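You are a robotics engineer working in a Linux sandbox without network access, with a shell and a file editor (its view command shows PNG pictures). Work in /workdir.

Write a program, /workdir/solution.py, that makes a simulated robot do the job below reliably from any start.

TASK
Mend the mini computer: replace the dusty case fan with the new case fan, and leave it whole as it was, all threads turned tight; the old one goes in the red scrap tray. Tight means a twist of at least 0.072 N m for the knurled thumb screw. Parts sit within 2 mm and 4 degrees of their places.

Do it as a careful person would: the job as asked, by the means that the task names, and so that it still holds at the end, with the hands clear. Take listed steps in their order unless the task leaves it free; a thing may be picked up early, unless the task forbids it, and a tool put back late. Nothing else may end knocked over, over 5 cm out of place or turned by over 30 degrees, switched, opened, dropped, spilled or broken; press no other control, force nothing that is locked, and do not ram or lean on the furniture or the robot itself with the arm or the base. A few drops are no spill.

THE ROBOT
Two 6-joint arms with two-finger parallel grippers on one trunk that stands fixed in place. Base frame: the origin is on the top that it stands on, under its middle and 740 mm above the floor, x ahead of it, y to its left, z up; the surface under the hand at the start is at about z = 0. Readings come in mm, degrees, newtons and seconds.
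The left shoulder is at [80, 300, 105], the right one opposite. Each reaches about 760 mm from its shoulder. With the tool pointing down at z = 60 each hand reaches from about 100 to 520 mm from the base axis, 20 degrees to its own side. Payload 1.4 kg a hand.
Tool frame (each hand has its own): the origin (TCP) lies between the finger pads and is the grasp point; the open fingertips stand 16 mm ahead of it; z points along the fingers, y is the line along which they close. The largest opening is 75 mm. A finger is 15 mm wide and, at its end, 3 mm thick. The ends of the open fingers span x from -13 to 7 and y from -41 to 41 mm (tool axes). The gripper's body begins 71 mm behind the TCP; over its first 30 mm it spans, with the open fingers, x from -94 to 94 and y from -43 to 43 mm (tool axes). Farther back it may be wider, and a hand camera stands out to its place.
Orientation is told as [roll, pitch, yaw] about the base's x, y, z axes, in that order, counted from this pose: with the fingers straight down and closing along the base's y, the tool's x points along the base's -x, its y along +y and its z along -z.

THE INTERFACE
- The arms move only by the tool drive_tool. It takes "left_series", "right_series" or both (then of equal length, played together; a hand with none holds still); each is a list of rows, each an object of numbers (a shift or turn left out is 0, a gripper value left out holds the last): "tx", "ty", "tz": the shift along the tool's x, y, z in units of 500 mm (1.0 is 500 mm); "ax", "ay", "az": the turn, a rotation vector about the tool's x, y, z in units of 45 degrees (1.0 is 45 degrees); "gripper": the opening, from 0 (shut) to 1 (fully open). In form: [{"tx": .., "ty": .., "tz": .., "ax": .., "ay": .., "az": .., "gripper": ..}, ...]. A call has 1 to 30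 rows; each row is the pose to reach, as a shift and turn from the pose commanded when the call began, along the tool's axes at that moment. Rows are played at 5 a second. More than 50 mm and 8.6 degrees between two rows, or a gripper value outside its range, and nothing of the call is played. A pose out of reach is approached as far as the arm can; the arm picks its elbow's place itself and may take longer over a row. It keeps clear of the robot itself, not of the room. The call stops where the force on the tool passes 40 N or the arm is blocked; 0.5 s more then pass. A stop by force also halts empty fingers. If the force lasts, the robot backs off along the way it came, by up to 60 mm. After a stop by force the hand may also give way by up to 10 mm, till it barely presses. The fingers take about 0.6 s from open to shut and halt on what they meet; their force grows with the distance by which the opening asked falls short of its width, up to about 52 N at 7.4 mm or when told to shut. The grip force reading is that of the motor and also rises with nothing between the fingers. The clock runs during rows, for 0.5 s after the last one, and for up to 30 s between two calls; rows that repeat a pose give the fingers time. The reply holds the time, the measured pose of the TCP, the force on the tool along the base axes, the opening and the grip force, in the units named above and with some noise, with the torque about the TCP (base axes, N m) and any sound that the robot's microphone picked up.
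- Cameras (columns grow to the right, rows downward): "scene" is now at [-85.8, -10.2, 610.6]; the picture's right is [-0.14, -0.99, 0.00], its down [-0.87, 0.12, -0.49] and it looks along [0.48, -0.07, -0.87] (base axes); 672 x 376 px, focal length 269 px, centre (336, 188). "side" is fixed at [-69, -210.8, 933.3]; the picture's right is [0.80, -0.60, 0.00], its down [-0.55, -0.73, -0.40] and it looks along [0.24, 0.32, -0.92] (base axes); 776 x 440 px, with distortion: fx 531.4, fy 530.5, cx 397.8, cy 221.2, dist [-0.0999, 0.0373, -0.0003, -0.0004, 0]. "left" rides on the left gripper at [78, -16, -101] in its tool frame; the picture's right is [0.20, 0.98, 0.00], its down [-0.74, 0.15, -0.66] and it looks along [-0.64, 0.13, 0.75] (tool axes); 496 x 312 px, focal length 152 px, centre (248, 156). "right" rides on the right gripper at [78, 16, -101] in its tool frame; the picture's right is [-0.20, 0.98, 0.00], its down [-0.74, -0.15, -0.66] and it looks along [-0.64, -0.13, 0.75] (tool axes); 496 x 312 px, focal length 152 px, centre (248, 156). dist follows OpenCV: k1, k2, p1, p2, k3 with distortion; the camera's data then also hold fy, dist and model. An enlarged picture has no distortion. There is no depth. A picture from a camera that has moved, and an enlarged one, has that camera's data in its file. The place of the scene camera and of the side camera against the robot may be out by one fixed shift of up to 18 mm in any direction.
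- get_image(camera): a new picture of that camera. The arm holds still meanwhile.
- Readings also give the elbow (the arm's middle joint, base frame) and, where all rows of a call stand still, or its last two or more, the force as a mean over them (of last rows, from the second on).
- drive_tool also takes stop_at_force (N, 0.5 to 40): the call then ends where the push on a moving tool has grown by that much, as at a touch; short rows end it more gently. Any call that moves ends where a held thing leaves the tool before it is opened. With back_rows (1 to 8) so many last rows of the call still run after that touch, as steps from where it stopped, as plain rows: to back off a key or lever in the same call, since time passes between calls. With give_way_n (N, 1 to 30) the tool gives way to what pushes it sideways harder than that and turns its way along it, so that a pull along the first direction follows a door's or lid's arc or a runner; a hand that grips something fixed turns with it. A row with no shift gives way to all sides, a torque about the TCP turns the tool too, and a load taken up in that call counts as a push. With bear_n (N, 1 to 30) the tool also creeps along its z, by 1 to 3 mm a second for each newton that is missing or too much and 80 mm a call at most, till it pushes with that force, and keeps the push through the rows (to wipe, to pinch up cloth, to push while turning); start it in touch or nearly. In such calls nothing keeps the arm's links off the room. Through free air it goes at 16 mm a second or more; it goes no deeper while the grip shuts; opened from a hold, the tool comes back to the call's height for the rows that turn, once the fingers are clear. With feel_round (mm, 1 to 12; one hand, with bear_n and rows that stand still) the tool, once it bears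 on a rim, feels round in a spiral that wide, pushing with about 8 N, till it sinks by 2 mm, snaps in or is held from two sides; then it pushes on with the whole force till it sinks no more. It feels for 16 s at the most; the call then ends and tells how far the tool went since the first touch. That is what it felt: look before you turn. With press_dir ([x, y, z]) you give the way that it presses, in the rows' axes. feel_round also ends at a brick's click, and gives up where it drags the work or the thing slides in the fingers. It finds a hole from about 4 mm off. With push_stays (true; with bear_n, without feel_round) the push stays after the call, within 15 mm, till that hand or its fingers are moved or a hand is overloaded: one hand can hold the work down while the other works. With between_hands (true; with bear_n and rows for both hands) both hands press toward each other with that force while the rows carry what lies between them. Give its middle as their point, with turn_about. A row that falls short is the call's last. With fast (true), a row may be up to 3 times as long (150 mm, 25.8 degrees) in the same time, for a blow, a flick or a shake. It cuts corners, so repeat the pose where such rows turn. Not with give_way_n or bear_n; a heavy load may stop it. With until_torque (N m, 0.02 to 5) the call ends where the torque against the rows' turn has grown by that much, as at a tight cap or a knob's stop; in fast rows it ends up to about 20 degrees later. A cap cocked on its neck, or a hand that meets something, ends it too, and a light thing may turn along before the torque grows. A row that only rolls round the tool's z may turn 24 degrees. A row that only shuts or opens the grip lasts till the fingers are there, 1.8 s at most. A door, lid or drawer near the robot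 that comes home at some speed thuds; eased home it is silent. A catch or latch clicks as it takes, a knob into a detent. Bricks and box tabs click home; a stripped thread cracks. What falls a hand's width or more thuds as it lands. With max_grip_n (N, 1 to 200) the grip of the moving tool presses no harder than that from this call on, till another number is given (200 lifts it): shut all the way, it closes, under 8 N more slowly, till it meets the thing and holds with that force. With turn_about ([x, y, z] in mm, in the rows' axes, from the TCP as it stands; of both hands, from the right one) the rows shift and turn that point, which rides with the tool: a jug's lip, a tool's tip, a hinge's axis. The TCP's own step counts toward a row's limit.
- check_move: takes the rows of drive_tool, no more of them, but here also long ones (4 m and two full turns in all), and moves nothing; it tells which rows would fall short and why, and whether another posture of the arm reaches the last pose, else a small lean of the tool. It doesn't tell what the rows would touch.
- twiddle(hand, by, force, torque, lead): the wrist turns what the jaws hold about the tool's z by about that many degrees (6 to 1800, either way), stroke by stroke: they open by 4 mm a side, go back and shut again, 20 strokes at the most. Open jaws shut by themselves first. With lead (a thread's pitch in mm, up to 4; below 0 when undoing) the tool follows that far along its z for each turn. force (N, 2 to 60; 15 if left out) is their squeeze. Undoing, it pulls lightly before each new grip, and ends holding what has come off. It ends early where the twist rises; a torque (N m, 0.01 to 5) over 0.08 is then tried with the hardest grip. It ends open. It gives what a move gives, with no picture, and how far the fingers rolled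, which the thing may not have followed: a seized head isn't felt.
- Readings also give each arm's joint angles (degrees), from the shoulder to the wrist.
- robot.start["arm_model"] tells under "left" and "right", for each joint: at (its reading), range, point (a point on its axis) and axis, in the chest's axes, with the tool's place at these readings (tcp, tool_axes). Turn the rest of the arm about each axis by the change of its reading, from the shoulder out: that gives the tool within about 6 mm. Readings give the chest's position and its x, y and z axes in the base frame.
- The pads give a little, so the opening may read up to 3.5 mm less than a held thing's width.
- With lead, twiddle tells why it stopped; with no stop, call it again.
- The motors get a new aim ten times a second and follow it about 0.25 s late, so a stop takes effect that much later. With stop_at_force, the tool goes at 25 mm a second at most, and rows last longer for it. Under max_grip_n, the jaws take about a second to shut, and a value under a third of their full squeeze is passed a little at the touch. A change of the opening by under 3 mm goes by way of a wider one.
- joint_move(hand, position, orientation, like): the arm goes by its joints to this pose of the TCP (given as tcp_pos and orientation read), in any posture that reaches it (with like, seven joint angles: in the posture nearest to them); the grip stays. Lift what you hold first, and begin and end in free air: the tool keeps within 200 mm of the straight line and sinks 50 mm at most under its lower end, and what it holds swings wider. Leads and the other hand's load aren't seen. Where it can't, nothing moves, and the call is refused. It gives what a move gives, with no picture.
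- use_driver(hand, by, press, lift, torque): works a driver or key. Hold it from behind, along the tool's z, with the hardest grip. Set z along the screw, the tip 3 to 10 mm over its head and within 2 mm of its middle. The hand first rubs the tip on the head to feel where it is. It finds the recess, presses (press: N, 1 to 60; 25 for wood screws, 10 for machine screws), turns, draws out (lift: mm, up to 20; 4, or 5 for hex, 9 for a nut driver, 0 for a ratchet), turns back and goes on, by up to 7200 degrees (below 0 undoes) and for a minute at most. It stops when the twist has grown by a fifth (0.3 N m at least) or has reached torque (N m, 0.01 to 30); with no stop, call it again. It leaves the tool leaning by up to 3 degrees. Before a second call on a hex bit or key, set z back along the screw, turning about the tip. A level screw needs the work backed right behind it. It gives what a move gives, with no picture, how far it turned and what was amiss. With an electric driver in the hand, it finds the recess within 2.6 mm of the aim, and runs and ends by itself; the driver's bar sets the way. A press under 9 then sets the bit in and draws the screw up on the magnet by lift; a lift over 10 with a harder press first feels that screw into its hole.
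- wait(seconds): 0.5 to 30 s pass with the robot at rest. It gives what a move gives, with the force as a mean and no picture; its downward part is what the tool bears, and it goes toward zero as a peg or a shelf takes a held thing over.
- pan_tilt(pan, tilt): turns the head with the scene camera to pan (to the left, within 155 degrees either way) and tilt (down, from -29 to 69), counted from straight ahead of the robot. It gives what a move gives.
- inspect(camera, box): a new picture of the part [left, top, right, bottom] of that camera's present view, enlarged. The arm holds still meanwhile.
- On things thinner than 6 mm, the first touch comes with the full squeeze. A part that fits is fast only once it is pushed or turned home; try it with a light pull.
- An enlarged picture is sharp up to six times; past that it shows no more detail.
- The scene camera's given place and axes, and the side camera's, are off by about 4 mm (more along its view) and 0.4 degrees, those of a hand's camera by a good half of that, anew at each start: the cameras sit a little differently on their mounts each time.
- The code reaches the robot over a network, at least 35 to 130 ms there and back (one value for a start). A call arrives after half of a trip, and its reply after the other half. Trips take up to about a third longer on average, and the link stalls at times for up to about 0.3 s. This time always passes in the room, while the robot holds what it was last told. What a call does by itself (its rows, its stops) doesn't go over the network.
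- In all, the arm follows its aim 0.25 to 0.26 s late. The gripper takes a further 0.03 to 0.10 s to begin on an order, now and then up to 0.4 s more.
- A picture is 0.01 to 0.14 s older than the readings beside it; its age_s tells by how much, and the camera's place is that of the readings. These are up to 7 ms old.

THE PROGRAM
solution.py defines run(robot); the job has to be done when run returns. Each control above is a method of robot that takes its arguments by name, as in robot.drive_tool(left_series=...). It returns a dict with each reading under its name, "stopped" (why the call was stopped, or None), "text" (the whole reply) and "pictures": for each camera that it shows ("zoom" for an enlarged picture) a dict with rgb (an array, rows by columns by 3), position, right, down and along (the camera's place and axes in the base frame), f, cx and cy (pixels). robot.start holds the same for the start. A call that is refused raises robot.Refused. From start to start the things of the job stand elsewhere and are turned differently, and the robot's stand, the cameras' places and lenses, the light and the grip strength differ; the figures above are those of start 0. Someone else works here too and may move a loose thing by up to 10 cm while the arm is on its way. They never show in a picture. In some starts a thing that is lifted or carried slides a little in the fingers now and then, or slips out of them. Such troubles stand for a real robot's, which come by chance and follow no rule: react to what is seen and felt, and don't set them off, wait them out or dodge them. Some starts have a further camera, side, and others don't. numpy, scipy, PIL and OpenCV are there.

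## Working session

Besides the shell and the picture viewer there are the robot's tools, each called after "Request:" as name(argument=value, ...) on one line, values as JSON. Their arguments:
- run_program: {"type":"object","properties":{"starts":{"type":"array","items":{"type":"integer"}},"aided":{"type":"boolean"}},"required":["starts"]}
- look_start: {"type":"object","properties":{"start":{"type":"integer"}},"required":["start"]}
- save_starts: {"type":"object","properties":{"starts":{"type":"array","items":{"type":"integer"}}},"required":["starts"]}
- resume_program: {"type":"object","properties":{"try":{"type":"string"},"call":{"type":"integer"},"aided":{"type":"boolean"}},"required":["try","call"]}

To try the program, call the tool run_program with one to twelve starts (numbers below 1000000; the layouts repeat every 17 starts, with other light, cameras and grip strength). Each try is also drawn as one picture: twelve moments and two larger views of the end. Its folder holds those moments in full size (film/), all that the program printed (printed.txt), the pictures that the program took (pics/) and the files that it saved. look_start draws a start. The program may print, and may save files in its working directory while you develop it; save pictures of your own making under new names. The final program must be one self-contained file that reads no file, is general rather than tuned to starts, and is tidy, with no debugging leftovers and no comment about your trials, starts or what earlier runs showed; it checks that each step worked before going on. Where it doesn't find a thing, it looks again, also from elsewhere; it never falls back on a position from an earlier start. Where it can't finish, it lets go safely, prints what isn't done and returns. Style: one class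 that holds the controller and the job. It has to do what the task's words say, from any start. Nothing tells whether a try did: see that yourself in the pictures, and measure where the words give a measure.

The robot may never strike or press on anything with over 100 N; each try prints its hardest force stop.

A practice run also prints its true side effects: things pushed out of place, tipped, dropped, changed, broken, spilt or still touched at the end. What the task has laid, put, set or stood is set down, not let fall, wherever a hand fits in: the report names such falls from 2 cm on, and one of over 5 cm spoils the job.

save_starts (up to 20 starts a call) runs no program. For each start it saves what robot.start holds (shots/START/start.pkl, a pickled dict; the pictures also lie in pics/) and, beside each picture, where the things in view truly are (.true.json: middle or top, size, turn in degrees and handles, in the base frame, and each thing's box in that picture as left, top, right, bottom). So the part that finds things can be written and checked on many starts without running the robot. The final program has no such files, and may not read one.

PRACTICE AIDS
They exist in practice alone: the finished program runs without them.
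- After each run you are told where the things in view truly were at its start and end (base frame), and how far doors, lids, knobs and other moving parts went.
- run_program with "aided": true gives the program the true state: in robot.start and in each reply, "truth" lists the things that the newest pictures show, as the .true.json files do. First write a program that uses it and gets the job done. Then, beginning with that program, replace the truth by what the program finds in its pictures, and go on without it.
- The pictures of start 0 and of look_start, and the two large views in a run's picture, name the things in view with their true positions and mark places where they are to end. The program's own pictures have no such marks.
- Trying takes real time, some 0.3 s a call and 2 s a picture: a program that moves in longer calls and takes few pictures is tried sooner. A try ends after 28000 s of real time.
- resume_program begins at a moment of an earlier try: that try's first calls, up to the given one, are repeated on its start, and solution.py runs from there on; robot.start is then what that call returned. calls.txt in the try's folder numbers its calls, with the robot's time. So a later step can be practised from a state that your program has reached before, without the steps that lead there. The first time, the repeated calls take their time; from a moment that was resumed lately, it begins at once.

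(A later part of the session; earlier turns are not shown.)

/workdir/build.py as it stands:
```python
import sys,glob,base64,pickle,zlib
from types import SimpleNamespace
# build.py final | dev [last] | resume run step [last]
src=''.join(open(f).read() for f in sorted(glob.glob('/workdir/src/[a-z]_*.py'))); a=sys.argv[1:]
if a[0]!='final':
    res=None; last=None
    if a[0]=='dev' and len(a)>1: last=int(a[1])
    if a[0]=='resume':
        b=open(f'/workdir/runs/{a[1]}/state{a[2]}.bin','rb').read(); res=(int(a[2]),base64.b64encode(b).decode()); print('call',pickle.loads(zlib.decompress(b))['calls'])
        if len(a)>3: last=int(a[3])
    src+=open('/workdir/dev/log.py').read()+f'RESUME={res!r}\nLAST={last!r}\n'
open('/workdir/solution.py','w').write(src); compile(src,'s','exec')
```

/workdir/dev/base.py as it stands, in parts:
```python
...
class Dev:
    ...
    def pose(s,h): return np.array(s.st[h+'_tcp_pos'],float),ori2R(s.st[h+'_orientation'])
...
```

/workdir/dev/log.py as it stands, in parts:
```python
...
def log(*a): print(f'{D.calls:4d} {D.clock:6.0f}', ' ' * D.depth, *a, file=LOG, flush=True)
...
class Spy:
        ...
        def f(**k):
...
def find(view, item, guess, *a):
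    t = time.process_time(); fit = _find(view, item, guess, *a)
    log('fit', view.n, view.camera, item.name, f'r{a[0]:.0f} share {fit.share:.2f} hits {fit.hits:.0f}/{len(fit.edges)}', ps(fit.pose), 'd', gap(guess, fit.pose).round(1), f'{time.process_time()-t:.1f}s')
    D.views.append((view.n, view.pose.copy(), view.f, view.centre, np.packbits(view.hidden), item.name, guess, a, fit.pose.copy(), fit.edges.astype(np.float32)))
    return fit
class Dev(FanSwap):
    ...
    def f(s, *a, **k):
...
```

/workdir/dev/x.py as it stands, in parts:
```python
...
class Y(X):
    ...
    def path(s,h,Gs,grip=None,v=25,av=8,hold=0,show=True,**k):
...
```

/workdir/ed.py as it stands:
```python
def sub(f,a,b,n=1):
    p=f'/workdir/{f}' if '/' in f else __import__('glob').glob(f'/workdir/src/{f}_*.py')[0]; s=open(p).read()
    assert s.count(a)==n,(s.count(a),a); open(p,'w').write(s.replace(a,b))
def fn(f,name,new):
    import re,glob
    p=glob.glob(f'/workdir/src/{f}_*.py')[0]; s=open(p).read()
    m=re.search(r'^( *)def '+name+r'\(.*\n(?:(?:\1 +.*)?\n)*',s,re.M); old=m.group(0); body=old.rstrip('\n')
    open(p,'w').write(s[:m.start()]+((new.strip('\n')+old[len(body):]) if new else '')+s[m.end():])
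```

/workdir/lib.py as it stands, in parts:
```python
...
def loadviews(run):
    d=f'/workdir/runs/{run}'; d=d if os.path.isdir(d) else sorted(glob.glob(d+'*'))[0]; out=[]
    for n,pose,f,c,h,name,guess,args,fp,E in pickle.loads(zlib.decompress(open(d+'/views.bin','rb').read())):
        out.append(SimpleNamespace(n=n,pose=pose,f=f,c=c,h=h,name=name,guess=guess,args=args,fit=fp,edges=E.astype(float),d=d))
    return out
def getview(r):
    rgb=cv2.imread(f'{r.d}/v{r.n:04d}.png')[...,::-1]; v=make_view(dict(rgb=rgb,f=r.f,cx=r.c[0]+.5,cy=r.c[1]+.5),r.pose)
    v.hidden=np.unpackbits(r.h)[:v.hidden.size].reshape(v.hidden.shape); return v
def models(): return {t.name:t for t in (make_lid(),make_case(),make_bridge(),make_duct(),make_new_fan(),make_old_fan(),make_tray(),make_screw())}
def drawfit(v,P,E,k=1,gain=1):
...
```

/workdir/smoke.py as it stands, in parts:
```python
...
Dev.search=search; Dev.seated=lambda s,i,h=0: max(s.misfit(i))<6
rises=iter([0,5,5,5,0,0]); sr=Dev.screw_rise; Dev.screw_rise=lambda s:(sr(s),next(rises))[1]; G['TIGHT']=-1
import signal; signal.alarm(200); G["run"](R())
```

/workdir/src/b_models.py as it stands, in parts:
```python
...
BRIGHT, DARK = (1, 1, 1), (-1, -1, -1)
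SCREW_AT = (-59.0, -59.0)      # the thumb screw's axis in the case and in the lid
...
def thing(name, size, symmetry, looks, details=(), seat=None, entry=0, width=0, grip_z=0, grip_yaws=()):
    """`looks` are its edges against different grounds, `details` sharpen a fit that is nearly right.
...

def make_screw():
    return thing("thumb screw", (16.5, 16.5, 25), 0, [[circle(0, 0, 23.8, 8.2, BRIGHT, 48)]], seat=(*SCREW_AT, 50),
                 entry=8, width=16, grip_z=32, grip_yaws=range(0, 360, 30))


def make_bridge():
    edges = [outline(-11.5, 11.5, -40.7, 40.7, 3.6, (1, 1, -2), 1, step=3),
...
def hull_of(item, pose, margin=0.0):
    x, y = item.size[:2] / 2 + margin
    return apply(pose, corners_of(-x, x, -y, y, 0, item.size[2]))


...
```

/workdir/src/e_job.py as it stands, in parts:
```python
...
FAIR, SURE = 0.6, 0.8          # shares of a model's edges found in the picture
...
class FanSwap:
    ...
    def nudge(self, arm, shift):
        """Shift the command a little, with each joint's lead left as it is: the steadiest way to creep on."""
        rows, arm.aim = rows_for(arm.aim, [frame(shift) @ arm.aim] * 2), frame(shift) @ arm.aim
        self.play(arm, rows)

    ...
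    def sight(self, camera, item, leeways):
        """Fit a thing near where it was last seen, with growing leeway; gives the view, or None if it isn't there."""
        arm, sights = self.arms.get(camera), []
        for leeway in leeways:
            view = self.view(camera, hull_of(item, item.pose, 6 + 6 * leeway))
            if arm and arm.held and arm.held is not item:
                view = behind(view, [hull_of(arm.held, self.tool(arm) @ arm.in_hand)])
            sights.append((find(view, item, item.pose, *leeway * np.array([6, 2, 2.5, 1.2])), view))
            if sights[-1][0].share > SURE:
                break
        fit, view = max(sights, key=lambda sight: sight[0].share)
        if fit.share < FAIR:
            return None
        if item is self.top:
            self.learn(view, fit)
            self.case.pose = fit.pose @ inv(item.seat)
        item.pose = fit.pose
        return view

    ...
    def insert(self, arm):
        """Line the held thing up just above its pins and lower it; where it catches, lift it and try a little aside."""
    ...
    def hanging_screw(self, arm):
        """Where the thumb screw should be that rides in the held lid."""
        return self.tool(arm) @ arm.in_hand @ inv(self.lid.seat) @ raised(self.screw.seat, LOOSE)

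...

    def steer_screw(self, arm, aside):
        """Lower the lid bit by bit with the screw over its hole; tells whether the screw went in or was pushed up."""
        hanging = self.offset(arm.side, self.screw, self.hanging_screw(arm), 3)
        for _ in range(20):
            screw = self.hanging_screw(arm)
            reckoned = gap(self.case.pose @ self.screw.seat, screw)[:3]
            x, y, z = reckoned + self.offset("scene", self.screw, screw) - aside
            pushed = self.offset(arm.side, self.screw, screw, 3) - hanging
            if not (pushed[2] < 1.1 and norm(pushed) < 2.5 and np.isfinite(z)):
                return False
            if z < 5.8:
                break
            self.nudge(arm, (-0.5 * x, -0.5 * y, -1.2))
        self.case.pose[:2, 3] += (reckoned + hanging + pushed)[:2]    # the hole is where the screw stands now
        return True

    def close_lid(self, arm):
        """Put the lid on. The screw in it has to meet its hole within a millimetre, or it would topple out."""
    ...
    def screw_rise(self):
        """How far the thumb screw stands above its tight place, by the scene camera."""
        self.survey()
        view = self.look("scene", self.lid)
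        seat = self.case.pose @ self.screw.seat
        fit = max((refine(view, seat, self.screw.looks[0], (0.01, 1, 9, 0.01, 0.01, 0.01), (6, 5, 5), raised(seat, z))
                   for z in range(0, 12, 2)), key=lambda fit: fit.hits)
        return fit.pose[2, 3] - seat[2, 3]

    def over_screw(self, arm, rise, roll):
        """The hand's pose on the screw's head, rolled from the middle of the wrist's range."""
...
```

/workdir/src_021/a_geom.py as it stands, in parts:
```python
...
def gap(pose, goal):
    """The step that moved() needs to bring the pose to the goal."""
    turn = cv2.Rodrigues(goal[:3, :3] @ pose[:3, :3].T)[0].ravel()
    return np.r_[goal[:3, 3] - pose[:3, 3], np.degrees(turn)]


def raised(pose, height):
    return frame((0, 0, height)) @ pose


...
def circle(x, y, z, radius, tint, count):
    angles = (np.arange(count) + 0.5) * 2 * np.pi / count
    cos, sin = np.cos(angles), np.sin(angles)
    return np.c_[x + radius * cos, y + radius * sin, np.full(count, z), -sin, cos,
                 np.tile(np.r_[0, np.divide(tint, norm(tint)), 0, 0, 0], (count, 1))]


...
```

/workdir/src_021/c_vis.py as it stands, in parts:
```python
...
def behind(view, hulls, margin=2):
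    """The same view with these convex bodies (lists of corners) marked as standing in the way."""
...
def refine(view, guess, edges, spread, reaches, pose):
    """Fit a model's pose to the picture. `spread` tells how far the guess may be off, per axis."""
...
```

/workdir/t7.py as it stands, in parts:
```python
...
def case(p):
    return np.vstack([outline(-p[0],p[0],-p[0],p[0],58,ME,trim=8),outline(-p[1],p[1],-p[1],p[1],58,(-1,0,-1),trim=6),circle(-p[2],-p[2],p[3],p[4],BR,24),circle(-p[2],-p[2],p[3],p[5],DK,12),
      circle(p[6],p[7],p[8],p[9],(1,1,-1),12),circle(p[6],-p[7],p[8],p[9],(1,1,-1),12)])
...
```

```bash
cd /workdir && cat > /tmp/p.py <<'EOF'
from ed import *
fn('b','make_screw','''
def make_screw():
    looks = [[circle(0, 0, 23.8, 8.2, BRIGHT, 48)], [circle(0, 0, 25, 7.4, BRIGHT, 48)]]
    return thing("thumb screw", (16.5, 16.5, 25), 0, looks,
                 seat=(*SCREW_AT, 50), entry=8, width=16, grip_z=32, grip_yaws=range(0, 360, 30))
''')
fn('e','offset','''
    def offset(self, camera, item, pose, hulls=()):
        """How far beside this pose a camera sees a thing at the screw's corner; not a number if it doesn't see it."""
        view = behind(self.view(camera, hull_of(self.screw, raised(self.case.pose @ self.screw.seat, 8), 25)), hulls)
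        fit = find(view, item, pose, 8, 0, 0.01, 0.01)
        return gap(pose, fit.pose)[:3] * (1 if fit.share > 0.45 else np.nan)
''')
fn('e','steer_screw','''
    def steer_screw(self, arm, aside):
        """Lower the lid bit by bit with the screw over its hole; tells whether the screw went in or was pushed up."""
        hanging = self.offset(arm.side, self.screw, self.hanging_screw(arm))
        for _ in range(20):
            screw = self.hanging_screw(arm)
            reckoned = gap(self.case.pose @ self.screw.seat, screw)[:3]
            x, y, z = reckoned + self.offset("scene", self.screw, screw) - aside
            pushed = self.offset(arm.side, self.screw, screw) - hanging
            if not (norm(pushed) < 1.5 and (z > 8 or np.hypot(x, y) < 2)):
                return False
            if z < 5:
                break
            self.nudge(arm, (-0.5 * x, -0.5 * y, -1.2))
        self.case.pose[:2, 3] += (reckoned + hanging + pushed)[:2]    # the hole is where the screw stands now
        return True
''')
sub('e','''                   for z in range(0, 12, 2)), key=lambda fit: fit.hits)
''','''                   for z in range(0, 12, 2)), key=lambda fit: fit.hits)
        if fit.share < 0.45:
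            raise RuntimeError("the thumb screw is not in its hole")
''')
EOF
python /tmp/p.py 2>&1 || PYTHONPATH=/workdir python /tmp/p.py
cat > /tmp/t.py <<'EOF'
import sys; sys.path.insert(0,'/workdir')
from lib import *
M=models()
for run in ['029_start13','028_start9','027_start9']:
    print(run)
    for r in loadviews(run):
        if r.name=='thumb screw':
            v=getview(r); f=find(v,M[r.name],r.guess,8,0,.01,.01)
            print(r.n,'scene' if r.pose[2,3]>400 else 'hand ', 'z%.1f'%(r.guess[2,3]-50), gap(r.guess,f.pose)[:2].round(1),'%.2f'%f.share, f.edges[0,2])
EOF
python /tmp/t.py | head -150
```

```text
029_start13
602 hand  z15.3 [-1.   0.5] 0.86 25.0
603 scene z15.3 [-0.4  0.3] 0.88 23.8
604 hand  z15.3 [-1.   0.5] 0.86 25.0
606 scene z14.8 [-0.6  0.4] 0.90 23.8
607 hand  z14.8 [-1.   0.5] 0.86 25.0
609 scene z12.4 [-0.3  0.5] 0.88 23.8
610 hand  z12.4 [-1.   0.5] 0.87 25.0
612 scene z12.1 [-0.8  0.4] 0.90 23.8
613 hand  z12.1 [-1.   0.5] 0.87 25.0
615 scene z11.1 [-0.7  0.3] 0.90 23.8
616 hand  z11.1 [-1.   0.5] 0.87 25.0
618 scene z9.2 [-0.5  0.2] 0.92 23.8
619 hand  z9.2 [-1.   0.5] 0.88 25.0
621 scene z8.6 [-0.2 -0. ] 0.92 23.8
622 hand  z8.6 [-0.9  0.4] 0.89 25.0
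624 scene z6.7 [-0.7  0.6] 0.91 23.8
625 hand  z6.7 [-1.  1.] 0.88 25.0
627 scene z6.0 [-0.5  0.6] 0.87 23.8
628 hand  z6.0 [-1.  1.] 0.89 25.0
630 scene z5.1 [-0.2  0.8] 0.86 23.8
631 hand  z5.1 [-1.   1.1] 0.85 25.0
641 hand  z15.5 [-0.8  1. ] 0.92 25.0
642 scene z15.5 [-0.1  1.4] 0.89 23.8
643 hand  z15.5 [-0.8  1. ] 0.91 25.0
645 scene z14.7 [0.1 1.1] 0.89 23.8
646 hand  z14.7 [-0.8  1. ] 0.93 25.0
648 scene z13.9 [0.2 1.1] 0.88 23.8
649 hand  z13.9 [-0.8  1. ] 0.92 25.0
651 scene z13.3 [0.1 1.3] 0.89 23.8
652 hand  z13.3 [-0.8  1. ] 0.91 25.0
654 scene z12.5 [-0.2  1.4] 0.89 23.8
655 hand  z12.5 [-0.8  1. ] 0.91 25.0
657 scene z10.4 [0.3 1. ] 0.88 23.8
658 hand  z10.4 [-0.8  1. ] 0.92 25.0
668 hand  z15.9 [-0.8  1. ] 0.92 25.0
669 scene z15.9 [-0.1  1.4] 0.92 23.8
670 hand  z15.9 [-0.9  1. ] 0.93 25.0
672 scene z14.0 [0.1 1.3] 0.90 23.8
673 hand  z14.0 [-0.9  1.1] 0.91 25.0
675 scene z13.0 [-0.   1.2] 0.90 23.8
676 hand  z13.0 [-0.8  1.1] 0.91 25.0
678 scene z11.9 [0.  1.4] 0.90 23.8
679 hand  z11.9 [-0.9  1. ] 0.90 25.0
681 scene z10.8 [-0.1  1.3] 0.90 23.8
682 hand  z10.8 [-0.9  1. ] 0.90 25.0
684 scene z10.1 [0.1 1.4] 0.92 23.8
685 hand  z10.1 [-0.9  1. ] 0.91 25.0
687 scene z8.8 [-0.1  1.2] 0.90 23.8
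688 hand  z8.8 [-1.  1.] 0.90 25.0
690 scene z7.9 [-0.1  1.1] 0.91 23.8
691 hand  z7.9 [-1.  1.] 0.92 25.0
693 scene z6.7 [-0.1  1.3] 0.90 23.8
694 hand  z6.7 [-1.  1.] 0.91 25.0
696 scene z5.4 [-0.5  1.1] 0.88 23.8
697 hand  z5.4 [-0.9  1.1] 0.85 25.0
707 hand  z15.7 [-0.9  1. ] 0.94 25.0
708 scene z15.7 [-0.3  1.8] 0.93 23.8
709 hand  z15.7 [-0.8  1. ] 0.93 25.0
711 scene z14.0 [-0.   1.7] 0.93 23.8
712 hand  z14.0 [-0.8  1. ] 0.92 25.0
714 scene z12.9 [-0.1  1.5] 0.88 23.8
715 hand  z12.9 [-0.9  1. ] 0.92 25.0
717 scene z11.3 [0.2 1.5] 0.88 23.8
718 hand  z11.3 [-0.9  1.1] 0.93 25.0
720 scene z10.7 [0.2 1.5] 0.90 23.8
721 hand  z10.7 [-0.8  1. ] 0.92 25.0
723 scene z9.1 [0.4 1.6] 0.89 23.8
724 hand  z9.1 [-0.9  1.1] 0.94 25.0
726 scene z8.1 [-1.6 -2.2] 0.59 23.8
727 hand  z8.1 [-2.3 -2.2] 0.70 25.0
737 hand  z15.1 [-0.6  0.8] 0.88 25.0
738 scene z15.1 [0.1 1.4] 0.93 23.8
739 hand  z15.1 [-0.6  0.8] 0.88 25.0
741 scene z13.2 [0.6 1.2] 0.91 23.8
742 hand  z13.2 [-0.6  0.8] 0.90 25.0
744 scene z12.2 [0.2 1.3] 0.90 23.8
745 hand  z12.2 [-0.6  0.9] 0.89 25.0
747 scene z11.1 [0.5 1.1] 0.92 23.8
748 hand  z11.1 [-0.6  0.9] 0.90 25.0
758 hand  z16.1 [-0.6  0.8] 0.88 25.0
759 scene z16.1 [-0.1  1.5] 0.93 23.8
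760 hand  z16.1 [-0.6  0.8] 0.88 25.0
762 scene z13.4 [0.3 1.2] 0.91 23.8
763 hand  z13.4 [-0.6  0.8] 0.90 25.0
765 scene z12.4 [0.3 1.3] 0.91 23.8
766 hand  z12.4 [-0.6  0.8] 0.89 25.0
768 scene z11.5 [0.3 1.2] 0.88 23.8
769 hand  z11.5 [-0.6  0.8] 0.90 25.0
771 scene z10.5 [0.5 1.1] 0.90 23.8
772 hand  z10.5 [-0.6  0.9] 0.88 25.0
774 scene z9.1 [0.6 1.1] 0.91 23.8
775 hand  z9.1 [-0.6  0.8] 0.90 25.0
777 scene z8.5 [1.1 1.1] 0.92 23.8
778 hand  z8.5 [-0.3  0.5] 0.93 25.0
780 scene z7.1 [-2.7 -0.4] 0.50 23.8
781 hand  z7.1 [-4.  -0.9] 0.53 23.8
852 hand  z16.2 [0.2 0.5] 0.67 23.8
853 scene z16.2 [-0.3  0.5] 0.92 23.8
854 hand  z16.2 [0.2 0.5] 0.66 23.8
856 scene z14.5 [-0.3  0.6] 0.88 23.8
857 hand  z14.5 [0.2 0.6] 0.65 23.8
859 scene z14.2 [-0.4  0.6] 0.92 23.8
860 hand  z14.2 [0.2 0.5] 0.63 23.8
862 scene z12.7 [0.  0.6] 0.89 23.8
863 hand  z12.7 [0.2 0.4] 0.64 23.8
865 scene z11.2 [0.2 0.5] 0.90 23.8
866 hand  z11.2 [0.2 0.5] 0.65 23.8
868 scene z10.4 [0.4 0.5] 0.88 23.8
869 hand  z10.4 [0.2 0.5] 0.68 23.8
871 scene z9.2 [0.2 0.4] 0.88 23.8
872 hand  z9.2 [0.2 0.5] 0.64 23.8
874 scene z7.5 [0.5 0.5] 0.84 23.8
875 hand  z7.5 [0.4 0.5] 0.63 23.8
877 scene z6.3 [0.2 0.9] 0.89 23.8
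878 hand  z6.3 [0.4 0.6] 0.61 23.8
028_start9
600 hand  z15.0 [-0.4 -0.6] 0.85 25.0
601 scene z15.0 [ 0.2 -0.7] 0.84 23.8
603 scene z15.0 [-0.1 -0.9] 0.83 23.8
605 scene z13.8 [ 0.2 -0.7] 0.82 23.8
607 scene z12.0 [ 0.1 -0.7] 0.83 23.8
609 scene z11.2 [ 0.4 -1.1] 0.80 23.8
611 scene z10.1 [ 0.8 -1.1] 0.86 23.8
613 scene z9.5 [ 0.7 -1. ] 0.83 23.8
614 hand  z9.5 [-0.4 -0.6] 0.85 25.0
616 scene z9.2 [ 1. -1.] 0.81 23.8
617 hand  z9.2 [-0.4 -0.5] 0.84 23.8
619 scene z8.5 [ 0.6 -1.2] 0.84 23.8
620 hand  z8.5 [-0.4 -0.6] 0.86 25.0
622 scene z7.8 [ 0.5 -1.1] 0.81 23.8
623 hand  z7.8 [-0.4 -0.6] 0.85 25.0
625 scene z6.7 [ 1.2 -1.2] 0.85 23.8
626 hand  z6.7 [-0.2 -0.5] 0.85 25.0
628 scene z5.2 [ 1.8 -1.5] 0.82 23.8
629 hand  z5.2 [ 0.2 -1. ] 0.84 25.0
637 hand  z15.4 [-0.4 -1. ] 0.82 23.8
638 scene z15.4 [ 0.3 -1.4] 0.85 23.8
640 scene z15.2 [ 0.4 -1.4] 0.83 23.8
642 scene z12.5 [ 0.3 -1.2] 0.82 23.8
644 scene z11.7 [ 0.4 -1.3] 0.84 23.8
646 scene z10.3 [ 0.5 -1.3] 0.85 23.8
648 scene z10.2 [ 0.9 -1.4] 0.84 23.8
650 scene z10.3 [ 0.7 -1.5] 0.82 23.8
652 scene z10.3 [ 0.7 -1.5] 0.83 23.8
654 scene z12.2 [ 0.7 -1.5] 0.83 23.8
656 scene z10.1 [ 0.8 -1.5] 0.81 23.8
658 scene z10.0 [ 0.8 -1.5] 0.81 23.8
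660 scene z10.0 [ 0.8 -1.5] 0.80 23.8
662 scene z10.1 [ 1.  -1.3] 0.82 23.8Exception ignored on flushing sys.stdout:
BrokenPipeError: [Errno 32] Broken pipe
```

```bash
cd /workdir && python build.py dev && timeout 250 python smoke.py 3 2>&1 | tail -8; nproc
```

```text
Trouble: the thumb screw is not in its hole.
Trouble: the thumb screw is not in its hole.
Trouble: the thumb screw is not in its hole.
Trouble: the thumb screw is not in its hole.
Trouble: the thumb screw is not in its hole.
Trouble: the thumb screw is not in its hole.
Trouble: the thumb screw is not in its hole.
Not done: undo the thumb screw; take off the lid; take off the drive bridge; take off the air duct; put the dusty fan in the scrap tray; fit the new fan; fit the air duct; fit the drive bridge; fit the lid; tighten the thumb screw; look the work over.
2
```

```bash
cd /workdir && sed -i 's/Dev.screw_rise=lambda s:(sr(s),next(rises))\[1\]/Dev.screw_rise=lambda s:next(rises)/' smoke.py && timeout 250 python smoke.py 3 2>&1 | tail -3
cat > /tmp/t.py <<'EOF'
import sys; sys.path.insert(0,'/workdir')
from lib import *
import re
M=models(); S=M['thumb screw']; L=M['lid']
for d in sorted(glob.glob('/workdir/runs/02[0-4]_*')):
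    run=os.path.basename(d)
    try: V=loadviews(run)
    except Exception as e: continue
    out=[]
    for l in open(d+'/log.txt'):
        if 'screw_rise ->' in l:
            n=int(l.split()[0]); r=[r for r in V if r.n<=n and r.name=='lid'][-1]; v=getview(r); seat=r.fit@inv(L.seat)@S.seat
            fit = max((refine(v, seat, S.looks[0], (0.01, 1, 9, 0.01, 0.01, 0.01), (6, 5, 5), raised(seat, z)) for z in range(0, 12, 2)), key=lambda fit: fit.hits)
            out.append('%.1f/%.2f'%(fit.pose[2,3]-seat[2,3],fit.share))
    print(run,*out)
EOF
python /tmp/t.py
```

```text
The thumb screw bears 0.00 N m.
Done.
020_start11 -0.0/0.93 4.7/0.96 5.0/0.92
020_start14
020_start2 0.1/0.91 4.8/0.92 5.0/0.91
020_start3 -0.0/0.92 4.8/0.90 4.9/0.93
020_start5 0.0/0.90 4.2/0.91 4.5/0.91
020_start7 -0.0/0.94 4.7/0.89 5.0/0.88
021_start1 0.2/0.91 5.1/0.94 5.1/0.93
021_start14
021_start4 0.0/0.94 4.8/0.93 5.0/0.94
021_start6 0.0/0.97 4.6/0.97 4.9/0.97 5.2/0.98 0.5/0.98
021_start8 0.2/0.90 4.6/0.93 4.8/0.92
021_start9 0.0/0.89 5.0/0.88 3.9/0.86
023_start14
024_start12 -0.2/0.93 4.2/0.90 4.2/0.91 4.8/0.95 0.5/0.91
024_start13 0.3/0.95 4.1/0.98 4.8/0.98 4.1/0.16 3.5/0.21 4.1/0.28 3.9/0.22 3.9/0.21 3.9/0.19 4.0/0.24 3.1/0.17
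024_start14 -0.1/0.93 3.4/0.92 4.8/0.93 5.1/0.94 -0.1/0.92
024_start15 -0.1/0.91 4.0/0.91 3.7/0.92 5.9/0.95 0.3/0.93
024_start4 0.0/0.94 4.5/0.94 5.0/0.91 3.8/0.93 0.0/0.93
024_start9 0.0/0.88 4.5/0.87 4.3/0.88 7.4/0.10 7.3/0.09 7.4/0.10 7.1/0.10 7.2/0.10 7.5/0.09 7.1/0.10 7.3/0.09
```

```bash
cd /workdir && python - <<'EOF'
from ed import *
sub('e','''        if fit.share < 0.45:
            raise RuntimeError("the thumb screw is not in''','''        if fit.share < FAIR:
            raise RuntimeError("the thumb screw is not in''')
EOF
python build.py dev; df -h /workdir | tail -1; du -sh runs
```

```text
/dev/vda        252G  5.4G   76G   7% /
3.6G	runs
```

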